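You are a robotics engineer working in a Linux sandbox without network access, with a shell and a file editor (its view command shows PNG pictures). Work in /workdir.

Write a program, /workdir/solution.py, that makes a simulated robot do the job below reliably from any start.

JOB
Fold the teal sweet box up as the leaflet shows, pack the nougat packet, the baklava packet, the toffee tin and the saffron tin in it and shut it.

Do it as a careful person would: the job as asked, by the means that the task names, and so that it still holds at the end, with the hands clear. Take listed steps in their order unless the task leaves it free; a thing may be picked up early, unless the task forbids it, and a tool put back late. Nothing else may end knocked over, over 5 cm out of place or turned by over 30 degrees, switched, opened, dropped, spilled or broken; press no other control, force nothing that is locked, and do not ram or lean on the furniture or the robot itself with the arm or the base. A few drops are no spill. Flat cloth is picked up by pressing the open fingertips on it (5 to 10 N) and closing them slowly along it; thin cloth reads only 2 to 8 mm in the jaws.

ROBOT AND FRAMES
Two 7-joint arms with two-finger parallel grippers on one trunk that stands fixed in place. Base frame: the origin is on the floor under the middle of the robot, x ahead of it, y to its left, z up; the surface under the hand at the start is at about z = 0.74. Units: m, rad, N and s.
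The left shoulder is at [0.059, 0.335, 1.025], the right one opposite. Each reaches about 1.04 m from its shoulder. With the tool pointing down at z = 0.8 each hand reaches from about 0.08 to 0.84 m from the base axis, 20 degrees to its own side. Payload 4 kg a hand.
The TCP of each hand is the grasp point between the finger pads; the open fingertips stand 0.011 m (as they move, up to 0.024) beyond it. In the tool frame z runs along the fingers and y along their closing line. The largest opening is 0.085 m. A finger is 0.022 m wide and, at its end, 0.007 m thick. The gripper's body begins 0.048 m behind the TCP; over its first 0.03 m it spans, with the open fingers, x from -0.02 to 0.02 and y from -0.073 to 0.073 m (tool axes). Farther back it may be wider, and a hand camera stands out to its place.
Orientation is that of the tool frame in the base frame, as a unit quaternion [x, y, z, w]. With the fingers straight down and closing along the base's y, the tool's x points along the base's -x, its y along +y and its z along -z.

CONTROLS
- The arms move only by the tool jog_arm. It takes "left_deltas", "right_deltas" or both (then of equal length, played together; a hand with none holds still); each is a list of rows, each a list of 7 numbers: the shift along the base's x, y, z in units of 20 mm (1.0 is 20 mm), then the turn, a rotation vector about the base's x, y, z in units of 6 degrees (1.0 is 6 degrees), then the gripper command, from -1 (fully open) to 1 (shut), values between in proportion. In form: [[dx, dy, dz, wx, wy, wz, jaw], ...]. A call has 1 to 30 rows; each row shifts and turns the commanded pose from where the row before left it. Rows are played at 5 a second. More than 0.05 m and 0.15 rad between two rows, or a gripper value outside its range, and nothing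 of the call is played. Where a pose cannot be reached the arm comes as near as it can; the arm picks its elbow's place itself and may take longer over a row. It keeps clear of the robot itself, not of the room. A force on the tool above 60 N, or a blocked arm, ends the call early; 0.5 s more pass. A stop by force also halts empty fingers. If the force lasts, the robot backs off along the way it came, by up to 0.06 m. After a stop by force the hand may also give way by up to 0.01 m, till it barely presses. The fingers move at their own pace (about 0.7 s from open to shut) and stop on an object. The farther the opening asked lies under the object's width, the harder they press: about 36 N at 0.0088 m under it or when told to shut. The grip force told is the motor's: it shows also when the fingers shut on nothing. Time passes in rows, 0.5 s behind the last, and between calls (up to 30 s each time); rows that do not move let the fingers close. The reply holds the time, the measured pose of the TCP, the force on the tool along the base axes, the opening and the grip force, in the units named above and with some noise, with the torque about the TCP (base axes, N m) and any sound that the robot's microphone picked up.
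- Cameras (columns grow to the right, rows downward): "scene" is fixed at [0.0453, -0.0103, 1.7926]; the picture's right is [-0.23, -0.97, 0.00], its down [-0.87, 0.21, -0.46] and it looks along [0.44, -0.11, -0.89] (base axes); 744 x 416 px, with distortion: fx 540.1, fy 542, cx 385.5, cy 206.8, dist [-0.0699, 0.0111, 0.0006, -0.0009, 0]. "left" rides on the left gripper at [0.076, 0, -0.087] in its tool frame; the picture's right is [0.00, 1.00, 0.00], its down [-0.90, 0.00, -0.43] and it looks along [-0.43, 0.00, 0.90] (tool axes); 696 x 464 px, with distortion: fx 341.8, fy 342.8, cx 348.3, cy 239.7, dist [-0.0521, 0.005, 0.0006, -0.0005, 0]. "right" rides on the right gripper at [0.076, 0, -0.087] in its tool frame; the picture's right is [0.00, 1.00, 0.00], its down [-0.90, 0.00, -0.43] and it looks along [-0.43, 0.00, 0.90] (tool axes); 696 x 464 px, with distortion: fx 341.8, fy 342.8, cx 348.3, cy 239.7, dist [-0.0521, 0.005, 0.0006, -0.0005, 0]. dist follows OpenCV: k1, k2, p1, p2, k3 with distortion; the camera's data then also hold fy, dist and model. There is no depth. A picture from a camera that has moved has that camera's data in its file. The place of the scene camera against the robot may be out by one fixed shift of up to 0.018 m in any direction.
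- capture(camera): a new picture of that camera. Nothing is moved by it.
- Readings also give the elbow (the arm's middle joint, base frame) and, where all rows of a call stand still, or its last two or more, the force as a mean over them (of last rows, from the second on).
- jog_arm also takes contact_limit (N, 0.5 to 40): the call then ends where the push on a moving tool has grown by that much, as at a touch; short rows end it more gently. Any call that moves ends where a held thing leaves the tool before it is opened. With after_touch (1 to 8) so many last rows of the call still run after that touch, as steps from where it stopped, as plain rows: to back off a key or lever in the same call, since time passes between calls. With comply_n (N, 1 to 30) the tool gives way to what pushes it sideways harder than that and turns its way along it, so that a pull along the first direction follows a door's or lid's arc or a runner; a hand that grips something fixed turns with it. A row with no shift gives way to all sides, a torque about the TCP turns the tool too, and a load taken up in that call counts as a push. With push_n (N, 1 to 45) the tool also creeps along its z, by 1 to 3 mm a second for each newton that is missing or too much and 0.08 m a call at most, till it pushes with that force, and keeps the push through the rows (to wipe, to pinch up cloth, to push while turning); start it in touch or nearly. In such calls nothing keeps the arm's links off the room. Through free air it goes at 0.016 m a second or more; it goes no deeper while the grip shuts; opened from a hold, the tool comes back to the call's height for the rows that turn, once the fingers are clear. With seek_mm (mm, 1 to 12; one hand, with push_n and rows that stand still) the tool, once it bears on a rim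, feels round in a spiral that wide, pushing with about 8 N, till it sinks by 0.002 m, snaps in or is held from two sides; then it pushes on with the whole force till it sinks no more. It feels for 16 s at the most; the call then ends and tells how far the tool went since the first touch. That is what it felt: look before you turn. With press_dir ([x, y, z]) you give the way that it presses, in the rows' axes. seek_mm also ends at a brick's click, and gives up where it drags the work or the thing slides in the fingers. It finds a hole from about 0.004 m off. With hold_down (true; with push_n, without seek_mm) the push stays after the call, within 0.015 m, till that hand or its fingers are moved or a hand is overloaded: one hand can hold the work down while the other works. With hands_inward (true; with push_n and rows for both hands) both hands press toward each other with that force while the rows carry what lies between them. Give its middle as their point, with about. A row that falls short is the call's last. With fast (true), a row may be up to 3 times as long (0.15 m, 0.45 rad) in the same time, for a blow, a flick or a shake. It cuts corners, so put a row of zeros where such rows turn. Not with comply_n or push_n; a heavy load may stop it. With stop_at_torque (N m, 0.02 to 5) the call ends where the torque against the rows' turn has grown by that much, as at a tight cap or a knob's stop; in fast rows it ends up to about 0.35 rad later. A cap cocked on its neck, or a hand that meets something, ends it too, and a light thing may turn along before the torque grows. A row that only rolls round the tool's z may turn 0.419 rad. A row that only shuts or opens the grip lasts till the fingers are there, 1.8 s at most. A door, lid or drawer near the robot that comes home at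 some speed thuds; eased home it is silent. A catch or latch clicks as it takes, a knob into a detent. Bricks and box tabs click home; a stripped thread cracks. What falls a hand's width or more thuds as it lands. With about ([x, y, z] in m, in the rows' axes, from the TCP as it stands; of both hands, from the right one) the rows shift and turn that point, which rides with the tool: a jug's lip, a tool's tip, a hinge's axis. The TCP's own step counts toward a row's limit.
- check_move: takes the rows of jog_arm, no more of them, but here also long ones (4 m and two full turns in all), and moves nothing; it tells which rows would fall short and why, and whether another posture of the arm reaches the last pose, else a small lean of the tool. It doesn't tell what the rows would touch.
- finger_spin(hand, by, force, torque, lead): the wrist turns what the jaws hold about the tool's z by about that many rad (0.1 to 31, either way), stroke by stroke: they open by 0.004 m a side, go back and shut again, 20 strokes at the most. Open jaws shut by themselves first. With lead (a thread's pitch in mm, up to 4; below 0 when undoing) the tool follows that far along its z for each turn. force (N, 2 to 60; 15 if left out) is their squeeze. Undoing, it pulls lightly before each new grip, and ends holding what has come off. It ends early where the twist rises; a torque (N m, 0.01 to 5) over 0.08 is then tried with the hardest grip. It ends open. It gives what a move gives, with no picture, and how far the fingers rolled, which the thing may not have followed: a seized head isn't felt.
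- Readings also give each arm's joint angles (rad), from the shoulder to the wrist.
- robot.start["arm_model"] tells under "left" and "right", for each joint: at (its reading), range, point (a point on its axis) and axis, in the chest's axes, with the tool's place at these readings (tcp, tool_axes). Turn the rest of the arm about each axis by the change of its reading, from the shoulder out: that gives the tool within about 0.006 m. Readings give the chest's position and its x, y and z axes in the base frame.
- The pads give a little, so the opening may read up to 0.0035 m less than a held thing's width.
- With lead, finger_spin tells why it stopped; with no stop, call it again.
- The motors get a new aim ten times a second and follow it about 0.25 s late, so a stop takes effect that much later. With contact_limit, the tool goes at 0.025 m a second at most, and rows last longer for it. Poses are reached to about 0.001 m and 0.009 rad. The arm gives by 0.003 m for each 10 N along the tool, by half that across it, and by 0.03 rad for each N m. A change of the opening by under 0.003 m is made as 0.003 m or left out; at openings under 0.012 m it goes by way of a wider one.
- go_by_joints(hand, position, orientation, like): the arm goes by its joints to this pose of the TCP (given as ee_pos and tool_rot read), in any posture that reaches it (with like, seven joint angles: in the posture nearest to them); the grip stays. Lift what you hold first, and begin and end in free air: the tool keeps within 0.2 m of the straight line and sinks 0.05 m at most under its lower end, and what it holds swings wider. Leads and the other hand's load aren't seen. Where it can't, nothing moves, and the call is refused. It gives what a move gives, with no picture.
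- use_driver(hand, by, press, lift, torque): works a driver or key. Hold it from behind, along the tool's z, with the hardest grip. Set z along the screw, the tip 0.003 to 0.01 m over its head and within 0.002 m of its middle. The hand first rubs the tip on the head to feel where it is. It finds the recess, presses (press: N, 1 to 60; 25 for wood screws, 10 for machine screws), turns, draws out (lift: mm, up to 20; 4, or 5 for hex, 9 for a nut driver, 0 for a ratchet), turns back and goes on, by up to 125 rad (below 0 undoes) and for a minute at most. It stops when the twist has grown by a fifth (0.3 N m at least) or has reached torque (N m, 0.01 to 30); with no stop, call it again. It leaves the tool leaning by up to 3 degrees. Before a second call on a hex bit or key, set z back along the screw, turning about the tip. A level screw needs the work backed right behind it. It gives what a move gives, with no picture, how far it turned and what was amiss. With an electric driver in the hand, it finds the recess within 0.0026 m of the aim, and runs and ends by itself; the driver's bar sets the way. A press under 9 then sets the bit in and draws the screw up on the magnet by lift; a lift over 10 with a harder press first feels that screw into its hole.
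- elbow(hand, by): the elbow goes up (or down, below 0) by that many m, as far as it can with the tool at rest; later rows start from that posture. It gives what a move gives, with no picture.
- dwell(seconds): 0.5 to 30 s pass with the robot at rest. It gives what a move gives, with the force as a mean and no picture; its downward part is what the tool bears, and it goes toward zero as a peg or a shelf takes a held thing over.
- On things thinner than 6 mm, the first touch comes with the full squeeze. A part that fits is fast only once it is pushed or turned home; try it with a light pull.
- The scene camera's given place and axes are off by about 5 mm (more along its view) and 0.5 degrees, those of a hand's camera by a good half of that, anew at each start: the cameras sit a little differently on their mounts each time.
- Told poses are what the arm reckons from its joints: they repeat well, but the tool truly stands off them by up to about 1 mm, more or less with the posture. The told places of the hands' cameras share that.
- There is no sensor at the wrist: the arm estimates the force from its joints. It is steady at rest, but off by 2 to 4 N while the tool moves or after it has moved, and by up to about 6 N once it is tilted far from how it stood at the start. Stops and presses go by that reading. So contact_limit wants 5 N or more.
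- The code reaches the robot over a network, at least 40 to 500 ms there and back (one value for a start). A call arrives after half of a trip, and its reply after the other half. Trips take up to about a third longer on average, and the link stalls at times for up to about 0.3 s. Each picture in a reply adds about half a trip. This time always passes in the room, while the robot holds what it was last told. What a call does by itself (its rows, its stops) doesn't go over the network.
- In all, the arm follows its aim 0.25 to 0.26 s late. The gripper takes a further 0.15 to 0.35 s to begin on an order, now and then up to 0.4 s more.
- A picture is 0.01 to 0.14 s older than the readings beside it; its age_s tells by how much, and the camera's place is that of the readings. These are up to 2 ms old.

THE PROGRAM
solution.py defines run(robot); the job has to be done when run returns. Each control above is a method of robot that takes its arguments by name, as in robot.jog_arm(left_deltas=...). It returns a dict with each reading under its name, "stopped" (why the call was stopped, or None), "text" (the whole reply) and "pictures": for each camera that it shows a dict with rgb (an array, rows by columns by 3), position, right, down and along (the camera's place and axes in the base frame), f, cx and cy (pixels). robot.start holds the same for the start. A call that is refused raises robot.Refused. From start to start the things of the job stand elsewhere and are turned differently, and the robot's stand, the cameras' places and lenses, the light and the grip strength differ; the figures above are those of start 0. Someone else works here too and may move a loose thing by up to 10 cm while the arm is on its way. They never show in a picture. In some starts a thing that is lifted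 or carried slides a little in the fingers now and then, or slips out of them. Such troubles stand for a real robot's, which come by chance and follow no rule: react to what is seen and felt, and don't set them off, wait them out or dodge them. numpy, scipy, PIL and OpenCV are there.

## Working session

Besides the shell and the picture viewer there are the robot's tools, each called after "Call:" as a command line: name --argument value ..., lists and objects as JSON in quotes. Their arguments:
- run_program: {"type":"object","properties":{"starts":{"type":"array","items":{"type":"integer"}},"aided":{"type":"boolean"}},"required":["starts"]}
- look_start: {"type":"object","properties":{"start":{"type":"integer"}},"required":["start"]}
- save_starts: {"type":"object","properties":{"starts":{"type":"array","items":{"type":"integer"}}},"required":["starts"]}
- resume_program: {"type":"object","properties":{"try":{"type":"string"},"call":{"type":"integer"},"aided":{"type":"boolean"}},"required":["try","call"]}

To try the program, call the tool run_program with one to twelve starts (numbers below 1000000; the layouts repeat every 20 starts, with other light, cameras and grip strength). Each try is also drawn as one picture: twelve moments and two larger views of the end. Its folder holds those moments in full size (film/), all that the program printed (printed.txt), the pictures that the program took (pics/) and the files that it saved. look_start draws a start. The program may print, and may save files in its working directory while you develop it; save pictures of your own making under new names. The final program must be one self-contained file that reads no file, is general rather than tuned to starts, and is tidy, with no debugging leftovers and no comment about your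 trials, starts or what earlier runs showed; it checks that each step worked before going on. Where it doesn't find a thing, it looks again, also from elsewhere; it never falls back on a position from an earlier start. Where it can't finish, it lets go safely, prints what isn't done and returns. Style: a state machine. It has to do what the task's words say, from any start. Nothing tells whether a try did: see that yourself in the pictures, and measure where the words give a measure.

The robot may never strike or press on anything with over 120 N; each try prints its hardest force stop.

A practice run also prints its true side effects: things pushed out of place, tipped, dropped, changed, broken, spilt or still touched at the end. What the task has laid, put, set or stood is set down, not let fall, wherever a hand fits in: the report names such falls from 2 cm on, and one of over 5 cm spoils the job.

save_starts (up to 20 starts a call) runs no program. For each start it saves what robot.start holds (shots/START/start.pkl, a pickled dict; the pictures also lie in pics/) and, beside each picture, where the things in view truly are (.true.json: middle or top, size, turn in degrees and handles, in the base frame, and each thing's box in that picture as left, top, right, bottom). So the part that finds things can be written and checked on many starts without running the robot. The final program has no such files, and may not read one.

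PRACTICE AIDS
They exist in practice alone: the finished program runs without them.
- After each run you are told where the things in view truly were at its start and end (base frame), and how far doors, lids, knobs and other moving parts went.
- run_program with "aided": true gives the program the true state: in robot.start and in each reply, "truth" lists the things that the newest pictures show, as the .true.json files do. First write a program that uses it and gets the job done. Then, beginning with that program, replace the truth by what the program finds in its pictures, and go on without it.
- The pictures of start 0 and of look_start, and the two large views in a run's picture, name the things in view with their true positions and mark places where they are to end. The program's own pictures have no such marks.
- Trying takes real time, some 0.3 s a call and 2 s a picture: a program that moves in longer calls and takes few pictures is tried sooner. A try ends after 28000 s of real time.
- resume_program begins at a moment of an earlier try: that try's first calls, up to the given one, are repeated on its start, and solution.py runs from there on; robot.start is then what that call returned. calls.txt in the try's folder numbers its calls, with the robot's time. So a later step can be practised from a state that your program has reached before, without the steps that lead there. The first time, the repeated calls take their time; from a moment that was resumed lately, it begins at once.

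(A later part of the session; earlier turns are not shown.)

```bash
cd /workdir/dev; ls; ls f; wc -l f/*.py ../solution.py; cat mkf.sh
```

```text
ck.py
clear.py
ds.py
dt.sh
e17.py
e18.py
e19.py
ed.py
edge.py
eq.py
f
fake.py
fake2.py
js.py
kin.py
lib.py
logs.sh
mk.sh
mkf.sh
mont.py
mv.py
old
q.py
q1.py
q2.py
q3.py
q4.py
q5.py
q6.py
rp.py
sm.py
st.py
tl.py
ts.py
tv0.py
tv1.py
tv2.py
tv3.py
tv4.py
vis.py
a_base.py
b_arms.py
c_box.py
d2.py
d_sweets.py
drop.py
e_job.py
h.py
r.py
r_pack60.py
sab.py
x1.py
    70 f/a_base.py
   223 f/b_arms.py
   350 f/c_box.py
    17 f/d2.py
   142 f/d_sweets.py
    17 f/drop.py
   767 f/e_job.py
    99 f/h.py
     8 f/r.py
     8 f/r_pack60.py
     6 f/sab.py
    12 f/x1.py
  1552 ../solution.py
  3271 total
#!/bin/bash
cd /workdir/dev/f; cat a_base.py b_arms.py c_box.py d_sweets.py e_job.py "$@" > /workdir/solution.py
```

```bash
cd /workdir/dev; cat f/a_base.py f/b_arms.py
```

```text
"""Folds the teal sweet box, packs the four sweets in it and shuts it.

Lengths are in mm and angles in degrees. The box frame has its origin under the
middle of the box's base: u points away from the robot, v toward the box's front
wall (the robot's left) and w up. A hand's pose is the array
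[u, v, w, spin, lean_u, lean_v, gap] and refers to the tip of the shut fingers.
"""
import re

import cv2
import numpy as np
from scipy.spatial.transform import Rotation

L, R = HANDS = ("left", "right")
SIGN = {L: 1, R: -1}
SHOULDER = {L: np.array([59.0, 335, 1025]), R: np.array([59.0, -335, 1025])}
USUAL_POSTURE = [0, 0.5, -0.5, 1.45, 0.3, 1.35, 2.4]   # joint angles (rad), with the elbow up
UP = np.array([0, 0, 1.0])
DOWN = np.diag([-1.0, 1.0, -1.0])
TIP = 24.5      # from the TCP to the tip of the shut fingers
WRIST = 334     # from that tip to the wrist
CARD = 3.0      # thickness of the card
KEEP = np.nan   # leaves a value of a pose as it is


def sind(a):
    return np.sin(np.radians(a))


def cosd(a):
    return np.cos(np.radians(a))


def turn(rotvec):
    return cv2.Rodrigues(np.radians(np.array(rotvec, float)))[0]


def at(u=KEEP, v=KEEP, w=KEEP, spin=KEEP, lean=(KEEP, KEEP), gap=KEEP):
    return np.array([u, v, w, spin, *lean, gap], float)


def shift(u=0, v=0, w=0, gap=0):
    return at(u, v, w, 0, (0, 0), gap)


STILL = at()


def attitude(pose):
    return turn([-pose[5], pose[4], 0]) @ turn([0, 0, pose[3]]) @ DOWN


class Frame:
    """A level frame, given by its place and its turn in the base frame."""

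    def __init__(self, x, y, z, yaw):
        self.origin, self.yaw, self.axes = np.array([x, y, z], float), yaw, turn([0, 0, yaw])

    def point(self, p):
        return np.asarray(p, float) @ self.axes.T + self.origin

    def local(self, p):
        return (np.asarray(p, float) - self.origin) @ self.axes

    def to_base(self, q):
        return at(*self.point(q[:3]), q[3] + self.yaw, self.axes[:2, :2] @ q[4:6], q[6])

    def from_base(self, q):
        return at(*self.local(q[:3]), q[3] - self.yaw, q[4:6] @ self.axes[:2, :2], q[6])


class Setback(Exception):
    """A step that didn't work out; resume names the state to go on with, if not the same."""

    def __init__(self, why, resume=None):
        super().__init__(why)
        self.resume = resume


# --------------------------------------------------------------- moving the arms

class Arms:
    """Moves both hands through poses of the box frame."""

    def __init__(self, robot):
        self.robot, self.readings = robot, robot.start
        self.frame = Frame(0, 0, 0, 0)
        self.clicks = 0
        self.carried = None   # the hand that holds a sweet, and where it took it
        self.aims = {}
        for hand in HANDS:
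            self.take_over(hand)

    def take_over(self, hand):
        """Aims the hand at where it is; its last joint tells which way round it has turned."""
        spin = SIGN[hand] * np.degrees(2.5 - self.readings[hand + "_joint angles"][6])
        self.aims[hand] = at(spin=spin, gap=min(self.gap(hand), 85))
        self.sync(hand)

    def call(self, control, **arguments):
        try:
            self.readings = control(**arguments)
        except self.robot.Refused as refusal:
            raise Setback(f"the robot refused: {refusal}")
        self.clicks += self.readings["text"].count("click")

    def measured(self, hand):
        """The hand's pose in the base frame."""
        axes = Rotation.from_quat(self.readings[hand + "_tool_rot"]).as_matrix()
        back = -axes[:, 2]
        aside = np.hypot(*back[:2])
        lean = back[:2] / max(aside, 1e-9) * np.degrees(np.arctan2(aside, back[2]))
        spun = turn([-lean[1], lean[0], 0]).T @ axes @ DOWN
        spin = np.degrees(np.arctan2(spun[1, 0], spun[0, 0]))
        spin += 360 * np.round((self.aims[hand][3] - spin) / 360)
        tip = np.array(self.readings[hand + "_ee_pos"]) * 1000 - TIP * back
        return at(*tip, spin, lean, self.readings[hand + "_finger_gap"] * 1000)

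    def sync(self, hand):
        self.aims[hand][:6] = self.measured(hand)[:6]

    def pose(self, hand):
        return self.frame.from_base(self.measured(hand))

    def aim(self, hand):
        return self.frame.from_base(self.aims[hand])

    def give(self, hand):
        """How far a load holds the tip off its aim."""
        return self.pose(hand)[:3] - self.aim(hand)[:3]

    def gap(self, hand):
        return self.readings[hand + "_finger_gap"] * 1000

    @staticmethod
    def row(start, end):
        before, after = attitude(start), attitude(end)
        travel = end[:3] - start[:3] - TIP * (after - before)[:, 2]
        rotation = np.degrees(Rotation.from_matrix(after @ before.T).as_rotvec())
        return [float(x) for x in (*(travel / 20), *(rotation / 6), np.clip(1 - end[6] / 42.5, -1, 1))]

    def spread(self, ways, step, swing, jaw):
        """The hands' poses row by row; step, swing and jaw limit a row's shift, turn and change of gap."""
        poses = {hand: [self.aim(hand)] for hand in ways}
        for i in range(max(map(len, ways.values()))):
            goals, rows = {}, 1
            for hand, way in ways.items():
                goal = way[i] if i < len(way) else STILL
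                goals[hand] = np.where(np.isnan(goal), poses[hand][-1], goal)
                change = goals[hand] - poses[hand][-1]
                spin, tilt = abs(change[3]), np.hypot(*change[4:6])
                need = max((np.linalg.norm(change[:3]) + 0.43 * tilt) / step,
                           (np.hypot(spin, tilt) + 0.4 * min(spin, tilt)) / swing, abs(change[6]) / jaw)
                rows = max(rows, int(np.ceil(need - 1e-6)))
            for hand, goal in goals.items():
                poses[hand] += list(np.linspace(poses[hand][-1], goal, rows + 1)[1:])
        return poses

    def move(self, left=(), right=(), step=44, swing=8, jaw=99, **options):
        """Plays the hands' waypoints in step with each other."""
        poses = self.spread({hand: way for hand, way in zip(HANDS, (left, right)) if len(way)}, step, swing, jaw)
        for i in range(0, max(map(len, poses.values())) - 1, 30):
            parts = {hand: [self.frame.to_base(pose) for pose in way[i:i + 31]] for hand, way in poses.items()}
            deltas = {hand + "_deltas": list(map(self.row, part, part[1:])) for hand, part in parts.items()}
            self.call(self.robot.jog_arm, **deltas, **options)
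            self.aims.update({hand: part[-1] for hand, part in parts.items()})
            stopped, aims = self.readings["stopped"], {hand: self.aim(hand) for hand in HANDS}
            if not stopped and "out of reach" not in self.readings["text"]:
                continue
            for hand in HANDS if stopped else poses:
                self.sync(hand)
            if stopped and "contact_limit" in options:
                return
            let_go = re.search(r"row (\d+).*held thing left", stopped or "")
            if let_go and not self.carried:
                # Shut fingers that only push a panel count as holding it, so the rest is played on.
                rest = {hand: poses.get(hand, [])[i + max(int(let_go[1]), 1):] or [aims[hand]] for hand in HANDS}
                return self.move(**rest, step=step, swing=swing, **options)
            raise Setback(stopped or "a pose is out of reach")

    def go(self, hand, *way, **options):
        self.move(**{hand: way}, **options)

    def untwist(self, hand):
        """A shoulder or wrist that stands the other way round soon meets a joint's end: brings the arm out of that."""
        joints = self.readings[hand + "_joint angles"]
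        if max(abs(joints[0]), abs(joints[4])) > 1.5:
            self.call(self.robot.go_by_joints, hand=hand, position=list(self.readings[hand + "_ee_pos"]),
                      orientation=list(self.readings[hand + "_tool_rot"]), like=USUAL_POSTURE)
            self.take_over(hand)

    def raise_elbows(self, *hands):
        """With the elbows up, the arms keep clear of each other over the box."""
        for hand in hands:
            self.call(self.robot.elbow, hand=hand, by=0.3)
            self.sync(hand)

    def stretch(self, hand, pose):
        """The distance from the shoulder to the wrist at that pose."""
        pose = self.frame.to_base(at(*pose[:3], 0, pose[4:6], 0))
        return np.linalg.norm(pose[:3] - WRIST * attitude(pose)[:, 2] - SHOULDER[hand])

    def reachable(self, hand, pose, least=300, most_lean=0):
        """The pose, leant toward or away from the robot as far as its reach asks."""
        pose = pose.copy()
        while self.stretch(hand, pose) > 720 and pose[4] > -40:
            pose[4] -= 1
        while self.stretch(hand, pose) < least and pose[4] < most_lean:
            pose[4] += 1
        return pose

    def leant_aside(self, hand, pose, most_lean):
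        """The pose, leant toward the hand's own side as far as its reach asks."""
        pose = pose.copy()
        while self.stretch(hand, pose) > 712 and SIGN[hand] * pose[5] < most_lean:
            pose[5] += SIGN[hand]
        return pose

    def compliance(self, hand, pose):
        """How many mm the tip gives for each N on it."""
        dx, dy = (self.frame.point(pose[:3]) - SHOULDER[hand])[:2] / 1000
        return np.array([[0.58, 0, 0.5 * dx], [0, 0.58, 0.4 * dy], [0.5 * dx, 0.4 * dy, 0.3 + dx * dx + dy * dy]])

    def loaded(self, hand, pose, force):
        """The aim that leaves the tip at pose under this force on it."""
        return pose - shift(*self.compliance(hand, pose) @ force)


def jaws(u, v, w, spin, lean, gap):
    """The pose that has the open fingertips on either side of (u, v, w)."""
    pose = at(u, v, w, spin, lean, gap)
    pose[:3] += attitude(pose)[:, 2] * (57.1 - np.sqrt(57.1 ** 2 - max(gap / 2 - 4.9, 0) ** 2))
    return pose


def standing(u, v, floor, spin, lean, gap):
    """The jaws about (u, v), with their lowest corner just off the floor."""
    x, y, _ = np.abs(attitude(at(spin=spin, lean=lean))[2])
    return jaws(u, v, floor + 2.5 + 11 * x + (gap / 2 + 7) * y, spin, lean, gap)


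def room(pose, points):
    """How near the fingers, the body or the camera of a hand that comes down to that pose get to the points."""
    x, y, z = ((points - pose[:3]) @ attitude(pose)).T
    parts = ((0, 11, pose[6] / 2 + 5, 5, 0), (0, 25, 0, 73, 60), (60, 55, 0, 40, 75))
    gaps = [(abs(x - mid_x) - half_x, abs(abs(y) - mid_y) - half_y, z + back)
            for mid_x, half_x, mid_y, half_y, back in parts]
    return np.linalg.norm(np.maximum(gaps, 0), axis=1).min()


class Hold:
    """A shut hand that presses the box on the mat, leaning away from the other hand."""

    def __init__(self, arms, hand, u, v, lean=24, force=32, height=CARD):
        self.arms, self.hand = arms, hand
        self.pose = arms.reachable(hand, at(u, v, 0, SIGN[hand] * 270, (-8, SIGN[hand] * lean), 0), 480, 8)
        self.pose[2] = height + 11 * sind(lean) + 6 * abs(sind(self.pose[4]))
        self.force = min(force, 25 / arms.compliance(hand, self.pose)[2, 2])

    def above(self, w):
        return self.pose + shift(w=w)

    def against(self, push=(0, 0)):
        return self.arms.loaded(self.hand, self.pose, np.array([*push, self.force]))


class Edge:
    """Poses of a fingertip that works on the free edge of a panel, length from its crease."""

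    def __init__(self, arms, hand, crease, out, length, spin, half=11, overhang=1):
        self.arms, self.hand, self.length, self.spin = arms, hand, length, spin
        self.out, self.crease = np.array([*out, 0], float), np.array([*crease, 0], float)
        landing = self.crease + self.out * (length + half + 6)
        self.lean = arms.reachable(hand, at(*landing, spin, -self.out[:2] * overhang))[4:6]
        tilt = -np.dot(self.lean, out)
        self.half = half * cosd(tilt) + CARD * np.tan(np.radians(tilt))
        self.crease[2] = half * sind(tilt)

    def at(self, distance, w, gap=0):
        """The finger with its leading face that far outside the crease."""
        return at(*(self.crease + self.out * (distance + self.half) + UP * w), self.spin, self.lean, gap)

    def arc(self, angle, push, down=0):
        """The finger pushing along the panel at that angle, so that friction carries the edge."""
        along, across = self.out * cosd(angle) + UP * sind(angle), UP * cosd(angle) - self.out * sind(angle)
        pose = self.at(self.length * cosd(angle), self.length * sind(angle))
        return self.arms.loaded(self.hand, pose, push * along - min(2, angle / 6) * across + down * UP)

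    def rocked(self, pose, twist, roll):
        """The pose with the fingers a little apart, twisted so that one of them bears, and rolled along the edge."""
        change = at(*(self.out * 19 * abs(sind(twist)) + UP * roll / 3), twist, np.cross(UP, self.out)[:2] * roll, 24)
        return pose + change
```

```bash
cd /workdir/dev; cat f/c_box.py f/d_sweets.py
```

```text
# ---------------------------------------------------------------- seeing the box

def mirrored(half):
    return half + [(-u, v) for u, v in reversed(half)]


def blank():
    """The panels of the flat blank: name -> (parent, point on the crease, way out, outline)."""
    panels = {
        "base": (None, (0, 0), (0, 1), mirrored([(96.5, -91.8), (96.5, 91.5)])),
        "front wall": ("base", (0, 91.5), (0, 1), mirrored([(97, 91.5), (97, 139.7)])),
        "wall top": ("front wall", (0, 139.7), (0, 1), mirrored([(94, 139.7), (94, 146.3)])),
        "inner wall": ("wall top", (0, 146.3), (0, 1), mirrored(
            [(93, 146.3), (91, 193.5), (69, 193.5), (67, 197), (37, 197), (35, 193.5)])),
        "back wall": ("base", (0, -91.8), (0, -1), mirrored([(96.5, -139.7), (96.5, -91.8)])),
        "lid": ("back wall", (0, -139.7), (0, -1), mirrored([(92, -312.7), (92, -139.7)])),
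        "flap": ("lid", (0, -312.7), (0, -1), mirrored([(75.5, -352), (87, -312.7)])),
    }
    for end, s in (("near", -1), ("far", 1)):
        def side(*outline):
            return [(s * u, v) for u, v in outline[::s]]
        panels[end + " side"] = ("base", (s * 96.5, 0), (s, 0), side(
            (96.5, -88), (143.8, -88), (143.8, 88), (96.5, 88)))
        panels[end + " front ear"] = (end + " side", (0, 88), (0, 1), side(
            (99, 88), (142, 88), (142, 129), (132, 149), (99, 149)))
        panels[end + " back ear"] = (end + " side", (0, -88), (0, -1), side(
            (99.7, -142.7), (132, -142.7), (142, -123), (142, -88), (99.7, -88)))
        panels[end + " wing"] = ("lid", (s * 92, 0), (s, 0), side(
            (92, -305.6), (132, -290), (132, -189), (124, -173), (116, -161), (107, -151), (99, -146.3), (92, -145)))
    return panels


PANELS = blank()
NAMES = list(PANELS)
ANGLE = {name: 3 + i for i, name in enumerate(NAMES) if i}
MOUNT = {name: slice(18 + 6 * i, 24 + 6 * i) for i, name in enumerate(("scene", L, R))}


def lineage(name):
    return [name] + lineage(PANELS[name][0]) if PANELS[name][0] else []


MOVED_BY = np.array([[joint in lineage(name) for joint in ANGLE] for name in NAMES])


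class View:
    """A picture with its camera, and what is teal, not teal or hidden by the robot in it."""

    def __init__(self, name, picture, limbs):
        self.name, self.rgb = name, np.asarray(picture["rgb"], np.float32)
        self.told = np.array(picture["position"]) * 1000, np.array([picture[k] for k in ("right", "down", "along")])
        self.focal = np.array([picture["f"], picture.get("fy", picture["f"])])
        self.centre = np.array([picture["cx"], picture["cy"]])
        self.dist = picture.get("dist", [0] * 5)
        self.mount(np.zeros(6))
        self.balance = np.ones(3, np.float32)
        red, green, blue = cv2.split(cv2.GaussianBlur(self.rgb, (0, 0), 0.8))
        bright = cv2.max(red, cv2.max(green, blue))
        self.chroma = (green + blue) / 2 - red
        self.tealness = (cv2.min(green, blue) - red) / (bright + 15)
        self.hidden = np.zeros(red.shape, np.uint8)
        pixels, depths = self.project(limbs[:, :3])
        for pixel, depth, radius in zip(pixels, depths, limbs[:, 3]):
            if depth > radius + 5 and np.abs(pixel).max() < 1500:
                cv2.circle(self.hidden, (int(pixel[0]), int(pixel[1])), int(self.focal[0] * radius / depth), 1, -1)
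        teal = (self.tealness > 0.2) & (bright > 40)
        self.vote = np.where(teal, 1, np.where((self.hidden > 0) | (bright < 40), 0, -1)).astype(np.float32)

    def mount(self, error):
        place, axes = self.told
        self.place, self.axes = place + error[:3] @ axes, turn(error[3:]).T @ axes

    def project(self, points):
        """Pixels and depths of points of the base frame."""
        seen = (points - self.place) @ self.axes.T
        depth = seen[..., 2]
        x, y = np.moveaxis(seen[..., :2] / np.maximum(depth, 15)[..., None], -1, 0)
        k1, k2, p1, p2, k3 = self.dist
        r2 = np.minimum(x * x + y * y, 2.5)
        gain = 1 + r2 * (k1 + r2 * (k2 + r2 * k3))
        bent = [x * gain + 2 * p1 * x * y + p2 * (r2 + 2 * x * x), y * gain + p1 * (r2 + 2 * y * y) + 2 * p2 * x * y]
        return np.stack(bent, -1) * self.focal + self.centre, depth

    @staticmethod
    def sample(image, pixels, outside=0):
        return cv2.remap(image, pixels.astype(np.float32), None, cv2.INTER_LINEAR, borderValue=(outside,) * 3)

    def plan(self, image, middle, half, step):
        """The image as seen from above, on the level rectangle of those half widths about middle."""
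        x, y = np.meshgrid(*(np.arange(-h, h + step / 2, step) for h in half * np.ones(2)), indexing="ij")
        pixels, depth = self.project(np.stack([x, y, 0 * x], -1) + middle)
        return self.sample(image, np.where(depth[..., None] > 30, pixels, -9))


class Shape:
    """The box at one state: where its panels and creases are in the base frame."""

    def __init__(self, state):
        frame = Frame(*state[:4])
        self.placing, self.creases = {None: (frame.axes, frame.origin)}, []
        for name, (parent, crease, out, _) in PANELS.items():
            axes, origin = self.placing[parent]
            if parent:
                crease, axis = np.array([*crease, CARD / 2]), np.array([out[1], -out[0], 0])
                self.creases.append((axes @ crease + origin, axes @ axis))
                fold = turn(axis * state[ANGLE[name]])
                axes, origin = axes @ fold, axes @ (crease - fold @ crease) + origin
            self.placing[name] = axes, origin

    def faces(self, view):
        """The rim points of the face that each panel turns to the camera, with their ways out and panels."""
        points, outward = [], []
        for name in NAMES:
            axes, origin = self.placing[name]
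            inside = (view.place - origin) @ axes[:, 2] > CARD / 2
            points.append(RIMS[name][0] @ axes[:, :2].T + origin + inside * CARD * axes[:, 2])
            outward.append(RIMS[name][1] @ axes[:, :2].T)
        return np.vstack(points), np.vstack(outward)

    def silhouette(self, view, points=None):
        pixels, depth = view.project(self.faces(view)[0] if points is None else points)
        image = np.zeros(view.vote.shape, np.uint8)
        fixed = np.round(np.clip(pixels, -3000, 3000) * 8).astype(np.int32)
        for part in RIM_PARTS:
            cv2.fillPoly(image, [fixed[part]], 1, shift=3)
        return image


def rim(outline, step=7):
    """Points along an anticlockwise outline, and the way out at each (none at the corners)."""
    points, outward = [], []
    for a, b in zip(np.array(outline, float), np.roll(outline, -1, 0)):
        length = np.linalg.norm(b - a)
        count = int(length // step)
        points += [a] + [a + (b - a) * (i + 0.5) / count for i in range(count)]
        outward += [(0, 0)] + [((b - a)[1] / length, (a - b)[0] / length)] * count
    return np.array(points), np.array(outward)


RIMS = {name: rim(panel[3]) for name, panel in PANELS.items()}
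RIM_PANEL = np.concatenate([np.full(len(RIMS[name][0]), i) for i, name in enumerate(NAMES)])
RIM_PARTS = [np.flatnonzero(RIM_PANEL == i) for i in range(len(NAMES))]


class Box:
    """A running estimate of the box's place, its crease angles and the cameras' mounting errors."""

    def __init__(self):
        self.state = np.concatenate([[550, 0, 742, 0], np.zeros(32)])
        spread = [0, 0, 6, 0] + [0] * 14 + [7, 7, 10, 0.6, 0.6, 0.6] + [3, 3, 4, 0.35, 0.35, 0.35] * 2
        self.covariance = np.diag(np.square(spread, dtype=float))
        self.firm = {}   # angles of the creases that are locked

    @property
    def frame(self):
        return Frame(*self.state[:4])

    def __getitem__(self, name):
        return self.state[ANGLE[name]]

    def __setitem__(self, name, angle):
        self.state[ANGLE[name]] = angle

    def loosen(self, index, spread):
        self.covariance[index, :] = self.covariance[:, index] = 0
        self.covariance[index, index] = spread ** 2

    def agreement(self, views, state):
        """The area (mm2) of teal inside the box's silhouettes, less that of anything else."""
        shape, total = Shape(state), 0
        for view in views:
            scale = np.linalg.norm(view.place - state[:3]) / view.focal[0]
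            total += cv2.sumElems(view.vote * shape.silhouette(view))[0] * scale ** 2
        return total

    def edges(self, view, state, reach):
        """How far the teal's edge lies off the model's along its silhouette, and how that changes with the state."""
        view.mount(state[MOUNT[view.name]])
        shape = Shape(state)
        points, outward = shape.faces(view)
        silhouette = shape.silhouette(view, points)
        pixels, depth = view.project(points)
        slopes = np.stack([view.project(points + e)[0] - pixels for e in np.eye(3)], -1)
        normal = np.cross(outward, [shape.placing[name][0][:, 2] for name in np.array(NAMES)[RIM_PANEL]])
        along = np.einsum("nij,nj->ni", slopes, normal)
        across = along[:, ::-1] * (1, -1) / np.maximum(np.linalg.norm(along, axis=1), 1e-9)[:, None]
        across *= np.sign(np.einsum("nij,nj,ni->n", slopes, outward, across))[:, None]
        scale = view.focal[0] / np.maximum(depth, 40)
        beyond = (pixels + across * np.maximum(2.5 * scale, 2)[:, None])[None]
        free = (view.sample(silhouette, beyond)[0] == 0) & (view.sample(view.hidden, beyond, 1)[0] == 0)
        keep = np.flatnonzero(free & across.any(1) & (depth > 40))
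        if not len(keep):
            return np.zeros(0), np.zeros((0, len(state))), np.zeros(0), 0
        points, pixels, across, scale = points[keep], pixels[keep], across[keep], scale[keep]
        pitch = np.maximum(reach * scale / 12, 0.6)
        steps = np.arange(-16, 17)
        line = pixels[:, None] + steps[:, None] * (across * pitch[:, None])[:, None]
        chroma, tealness = view.sample(view.chroma, line), view.sample(view.tealness, line)
        fall = chroma[:, 2:-4] - chroma[:, 4:-2]
        fits = (tealness[:, :-8] > 0.22) & (tealness[:, 8:] < 0.18)
        best = np.argmax(fall[:, 1:-1] * fits * np.exp(-(steps[4:-4] / 12) ** 2), 1)
        rows = np.arange(len(keep))
        before, peak, after = (fall[rows, best + i] for i in range(3))
        found = fits[rows, best] & (peak > 3) & (peak >= before) & (peak >= after)
        offset = (best - 12 + 0.5 * (after - before) / np.maximum(2 * peak - before - after, 1e-6)) * pitch
        slope = np.einsum("nij,ni->nj", slopes[keep], across)

        def swing(centre, axis):
            return np.radians(np.cross(points - centre, slope) @ axis)
        change = np.zeros((len(keep), len(state)))
        change[:, :3], change[:, 3] = slope, swing(state[:3], UP)
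        change[:, 4:18] = np.transpose([swing(*crease) for crease in shape.creases]) * MOVED_BY[RIM_PANEL[keep]]
        change[:, MOUNT[view.name]] = -np.hstack([slope @ view.axes.T, swing(view.place, view.axes.T)])
        noise = np.hypot(0.35, 0.5 * scale)
        return (offset / noise)[found], (change / noise[:, None])[found], (offset / scale)[found], len(keep)

    def fit(self, views, reaches=(14, 9, 6, 4, 3)):
        """Updates the estimate by the edges in the views; tells how many edge points agree, and of how many."""
        prior, state = self.state, self.state.copy()
        for reach in reaches:
            offset, change, miss, count = zip(*(self.edges(view, state, reach) for view in views))
            offset, change, miss = map(np.concatenate, (offset, change, miss))
            weight = 0.15 / (1 + (2.5 * miss / reach) ** 2) ** 2
            information = change.T @ (change * weight[:, None])
            posterior = np.linalg.solve(np.eye(len(state)) + self.covariance @ information, self.covariance)
            state = prior + posterior @ (change.T @ (weight * offset) + information @ (state - prior))
        self.state, self.covariance = state, posterior
        for view in views:
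            view.mount(state[MOUNT[view.name]])
        return int(np.sum(np.abs(miss) < 2)), sum(count)

    def follow(self, views, expected):
        """Brings the estimate up to date after a step that should have left these crease angles."""
        for name, angle in self.firm.items():
            self[name] = angle
        before = self.state.copy()
        for name, angle in expected.items():
            self[name] = angle
        for index, spread in ((0, 12), (1, 12), (3, 3)):
            self.loosen(index, spread)
        for name, index in ANGLE.items():
            spread = 10 if name in expected else 4 if abs(self[name]) > 3 else 0.7
            self.loosen(index, 0.7 if name in self.firm else spread)
        goal, covariance, tries = self.state, self.covariance, []
        for half, yaws in ((0, ()), (132, range(-36, 37, 4))):
            self.state, self.covariance = goal.copy(), covariance
            if half:
                self.search(views, half, yaws)
            if expected:
                undone = (before - goal) * (np.arange(len(goal)) >= 4)
                share = max((0, 0.25, 0.5, 0.75, 1, -0.2),
                            key=lambda f: self.agreement(views, self.state + f * undone) - 250 * abs(f))
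                self.state = self.state + share * undone
            if self["back wall"] > 5:
                self.search_lid(views)
            good, count = self.fit(views)
            tries.append((good, count, self.state, self.covariance))
            if good > max(40, 0.62 * count):
                break
        good, count, self.state, self.covariance = max(tries, key=lambda result: result[0])
        if good < max(25, 0.35 * count):
            self.state, self.covariance = before, covariance
            return False
        return True

    def search_lid(self, views):
        """The raised lid swings freely: tries its angles all over, and keeps a pair that matches clearly better."""
        indices = [ANGLE["back wall"], ANGLE["lid"]]

        def posed(angles):
            state = self.state.copy()
            state[indices] = angles
            return state
        pairs = [(15, 0), (30, 0), (30, 15), (42, 20), (42, 40), (53, 57),
                 (65, 35), (70, 70), (88, 45), (88, 72), (89, 92)]
        best = max(pairs, key=lambda pair: self.agreement(views, posed(pair)))
        best = max((np.add(best, (a, b)) for a in (-7, 0, 7) for b in (-8, 0, 8)),
                   key=lambda pair: self.agreement(views, posed(pair)))
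        if self.agreement(views, posed(best)) > self.agreement(views, self.state) + 600:
            self.state, self.covariance = posed(best), self.covariance.copy()
            for index in indices:
                self.loosen(index, 10)

    def take_height(self, z, spread=0.4):
        """Corrects the estimate by a touch of the mat."""
        gain = self.covariance[:, 2] / (self.covariance[2, 2] + spread ** 2)
        self.state = self.state + gain * (z - self.state[2])
        self.covariance = self.covariance - np.outer(gain, self.covariance[2])

    def end_calibration(self):
        for index in (2, *range(18, 36)):
            self.loosen(index, 0)

    def rims(self):
        """Points along the edges of all panels, in the box frame."""
        shape = Shape(np.concatenate([np.zeros(4), self.state[4:]]))
        return np.vstack([RIMS[name][0] @ shape.placing[name][0][:, :2].T + shape.placing[name][1] for name in NAMES])

    def height_along(self, way):
        """The height of the box's highest edge near that way of the box frame."""
        points = self.rims()
        track = np.vstack([np.linspace(a[:2], b[:2], 12) for a, b in zip(way, way[1:])])
        near = np.linalg.norm(points[:, None, :2] - track, axis=2).min(1) < 75
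        return points[near, 2].max(initial=0)

    def grey_balance(self, view):
        """The gains that make the mat round the box grey, or None where too little of it shows."""
        inside = Shape(self.state).silhouette(view)
        ring = cv2.dilate(inside, np.ones((19, 19), np.uint8)) > cv2.dilate(inside, np.ones((9, 9), np.uint8))
        colours = view.rgb[ring & (view.vote < 0)]
        if len(colours) < 800:
            return None
        grey = np.median(colours, 0)
        return grey.mean() / grey

    def search(self, views, half, yaws):
        """Moves the estimate to where the box's shape matches the teal best, within half of where it is."""
        step, best = 6, (-np.inf, None)
        middle = self.state[:3] + 10 * UP
        votes = [view.plan(view.vote, middle, 372 + half // step * step, step) for view in views]
        for yaw in yaws:
            state = self.state + np.eye(36)[3] * yaw
            shape = Shape(state)
            outlines = [view.plan(shape.silhouette(view).astype(np.float32), middle, 372, step) for view in views]
            match = sum(cv2.matchTemplate(vote, outline, cv2.TM_CCORR) for vote, outline in zip(votes, outlines))
            state[:2] += (np.array(np.unravel_index(match.argmax(), match.shape)) - half // step) * step
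            best = max(best, (match.max(), state), key=lambda pair: pair[0])
        self.state = best[1]


def limbs(readings, own=None):
    """Balls (x, y, z, radius) that cover the robot's arms and hands."""
    balls = []
    for hand in HANDS:
        axes = Rotation.from_quat(readings[hand + "_tool_rot"]).as_matrix()
        tcp, elbow = (np.array(readings[hand + key]) * 1000 for key in ("_ee_pos", "_elbow"))
        half = readings[hand + "_finger_gap"] * 500

        def tool(x, y, z, radius):
            return [*(tcp + axes @ (x, y, z)), radius]
        chains = [[tool(0, s * (half + 3), 16, 14), tool(0, s * (half + 12), -22, 20), tool(0, s * 56, -55, 24)]
                  for s in (-1, 1)]
        chains.append([tool(0, 0, -52, 34), tool(0, 0, -85, 50)])
        if hand != own:
            chains.append([tool(0, 0, -110, 55), tool(0, 0, TIP - WRIST, 72), [*elbow, 78], [*SHOULDER[hand], 75]])
            chains.append([tool(80, 0, -100, 36), tool(70, 0, -165, 48)])
        for chain in chains:
            balls += [np.linspace(a, b, 10) for a, b in zip(chain, chain[1:])]
    return np.vstack(balls)


# ------------------------------------------------------------- seeing the sweets

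# name -> size, how much a colour is that of its top, and its place (u, v) in the box
SWEETS = {
    "nougat packet": ((85, 42, 20), lambda r, g, b: (g - np.maximum(r, b) - 0.005) / 0.08, (35, -35)),
    "baklava packet": ((75, 46, 20), lambda r, g, b: (np.minimum(r - b, r - 2 * g + b) - 0.05) / 0.2, (-35, -36)),
    "toffee tin": ((52, 52, 19), lambda r, g, b: (np.minimum(r, 1.2 * g) - b - 0.25) / 0.2, (37, 42)),
    "saffron tin": ((52, 52, 19), lambda r, g, b: (np.minimum(b - r, r - g) - 0.01) / 0.08, (-37, 39)),
}
WHITE_BACKED = "nougat packet"   # the others have their colour on all sides


def difference(one, other, shade):
    """How unlike two colours are, from 0 to 1; shade is the weight of their brightness."""
    a, b = one.mean(-1) + 20, other.mean(-1) + 20
    change = np.linalg.norm((one + 20) / a[..., None] - (other + 20) / b[..., None], axis=-1)
    change += shade * np.abs(a - b) / (a + b)
    return change / (change + 0.18)


class Sweet:
    """A packet or tin. Its place is the middle (x, y, z) of its top and its yaw, in the base frame."""

    def __init__(self, name):
        self.name, (self.size, self.tint, self.slot) = name, SWEETS[name]
        self.round = self.size[0] == self.size[1]
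        if self.round:
            angles = np.arange(0, 360, 10)
            outward = np.stack([cosd(angles), sind(angles)], 1)
            points = outward * self.size[0] / 2
        else:
            points, outward = rim(np.array(mirrored([(1, -1), (1, 1)])) * self.size[:2] / 2)
        self.points, self.outward = (np.pad(p[outward.any(1)], ((0, 0), (0, 1))) for p in (points, outward))
        self.place = None     # as last seen
        self.ruled_out = []   # places where a close look didn't show it

    def rim(self):
        """Points round its top, where it was last seen."""
        return Frame(*self.place).point(self.points)

    def cue(self, view, tumbled):
        """How much each pixel has the colour of the sweet's top or, if it has tumbled, of any side, from 0 to 1."""
        red, green, blue = cv2.split(cv2.GaussianBlur(view.rgb, (0, 0), 0.8) * view.balance)
        bright = cv2.max(red, cv2.max(green, blue)) + 25
        teal = cv2.dilate((view.tealness > 0.16).astype(np.uint8), np.ones((3, 3), np.uint8))
        cue = self.tint(red / bright, green / bright, blue / bright)
        if tumbled and self.name == WHITE_BACKED:
            pale = cv2.min(red, cv2.min(green, blue))
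            cue = np.maximum(cue, 2 * (pale / (cv2.medianBlur(view.rgb[..., 1].astype(np.uint8), 151) + 1.0) - 1.05))
        return (np.clip(cue, 0, 1) * (1 - teal)).astype(np.float32)

    def spots(self, views, middle, half, tumbled=False):
        """The likeliest places within half of middle, and how likely: patches of the colour on a plain ground."""
        step, colour, pattern, seen, half = 4, 0, 0, 0, half * np.ones(2)
        for view in views:
            visible = view.plan((view.hidden == 0).astype(np.float32), middle, half + 80, step)
            grey = np.log(view.plan(view.rgb[..., 1], middle, half + 80, step) + 30)
            colour += view.plan(self.cue(view, tumbled), middle, half + 80, step) * visible
            pattern += (np.abs(grey - cv2.medianBlur(grey, 5)) > 0.04) * visible
            seen += visible
        colour, pattern = colour / np.maximum(seen, 1), pattern / np.maximum(seen, 1)

        def ring(image):
            return 1.7 * cv2.blur(image, (39, 39)) - 0.7 * cv2.blur(image, (25, 25))
        plain = np.clip(1.6 - 4 * ring(pattern), 0, 1)
        match = ((cv2.GaussianBlur(colour, (0, 0), 3.6) - 2 * ring(colour)) * plain)[20:-20, 20:-20].copy()
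        spots = []
        for _ in range(3):
            i, j = np.unravel_index(match.argmax(), match.shape)
            if match[i, j] > 0.04:
                spots.append((middle + (i * step - half[0], j * step - half[1], 0), match[i, j]))
            cv2.circle(match, (int(j), int(i)), 15, 0, -1)
        return spots

    def tumbled_spot(self, views, middle, half):
        """Where the sweet likeliest is within half of middle, whichever side is up, or None."""
        spots = self.spots(views, middle, half, True)
        return spots[0][0] if spots and spots[0][1] > 0.08 else None

    def contrast(self, views, places, blur):
        """For each place, how clearly the pictures show the sweet's outline there, with a plain ground beyond it."""
        cos, sin = cosd(places[:, 3:]), sind(places[:, 3:])

        def turned(p):
            return np.stack([p[:, 0] * cos - p[:, 1] * sin, p[:, 0] * sin + p[:, 1] * cos, p[:, 2] * cos], -1)
        top, outward = turned(self.points) + places[:, None, :3], turned(self.outward)
        clear = seen = 0
        for view in views:
            margin = max(blur, 1.3 * np.linalg.norm(view.place - top[0, 0]) / view.focal[0])
            edge = top - self.size[2] * UP * (np.sum((view.place - top) * outward, -1, keepdims=True) > 0)
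            probes = (edge, -margin), (edge, margin), (edge, margin + 6), (top, -margin), (top, margin)
            pixels = [view.project(points + off * outward)[0] for points, off in probes]
            inner, outer, beyond, on_top, off_top = (view.sample(view.rgb, p) for p in pixels)
            visible = view.sample(view.hidden, pixels[1], 1) == 0
            score = 0.7 * (difference(inner, outer, 1.5) - difference(outer, beyond, 0))
            score += 0.3 * difference(on_top, off_top, 1.5)
            clear, seen = clear + (score * visible).mean(1), seen + visible.mean(1)
        return clear / np.maximum(seen, 0.6)

    def match(self, views, spot, yaws=range(-90, 90, 9)):
        """The place about that spot where the outline fits best, and how well it fits."""
        best, stages = np.array([[*spot, 0]]), (
            (4, 3, [0], yaws), (1, 1.5, (-2, 0, 2), (-4, 0, 4)), (1, 0.75, [0], (-2, 0, 2)))
        for count, step, rises, turns in stages:
            shifts = np.arange(-count, count + 1) * step
            grid = np.stack(np.meshgrid(shifts, shifts, rises, [0] if self.round else turns), -1)
            places = (best[:, None] + grid.reshape(-1, 4)).reshape(-1, 4)
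            fits = self.contrast(views, places, max(0.75 * step, 1.2))
            best = places[np.argsort(-fits)[:12]]
        return best[0], fits.max()

    def suits(self, views, place):
        """Whether the top at that place may be this sweet's: glare can bleach it, but not give it another's colour."""
        points = Frame(*place).point(np.vstack([self.points * share for share in (0.2, 0.4, 0.6, 0.8)]))
        colours = []
        for view in views:
            pixels = view.project(points)[0][None]
            colours += list(view.sample(view.rgb, pixels)[view.sample(view.hidden, pixels, 1) == 0] * view.balance)
        if not colours:
            return False
        colour = np.mean(colours, 0)
        tints = {name: tint(*colour / (colour.max() + 25)) for name, (_, tint, _) in SWEETS.items()}
        return max(tints.values()) <= max(tints[self.name], 0.1)

    def candidates(self, views, middle, half, floor):
        spots = self.spots(views, np.array([*middle[:2], floor + self.size[2]]), half)
        if self.place is not None:
            spots.append(((*self.place[:2], floor + self.size[2]), 0.15))
        return [(*self.match(views, spot), colour) for spot, colour in spots]

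    def find(self, views, middle, half, floor):
        """Looks for the sweet, lying at the height floor within half of middle; gives its outline's fit, or 0."""
        found = [(fit * colour ** 0.3, fit, place) for place, fit, colour in self.candidates(views, middle, half, floor)
                 if self.suits(views, place)
                 and all(np.linalg.norm((place - other)[:2]) > 25 for other in self.ruled_out)]
        score, fit, place = max(found, key=lambda result: result[0], default=(0, 0, None))
        if score <= 0.21:
            return 0
        self.place = place
        return fit
```

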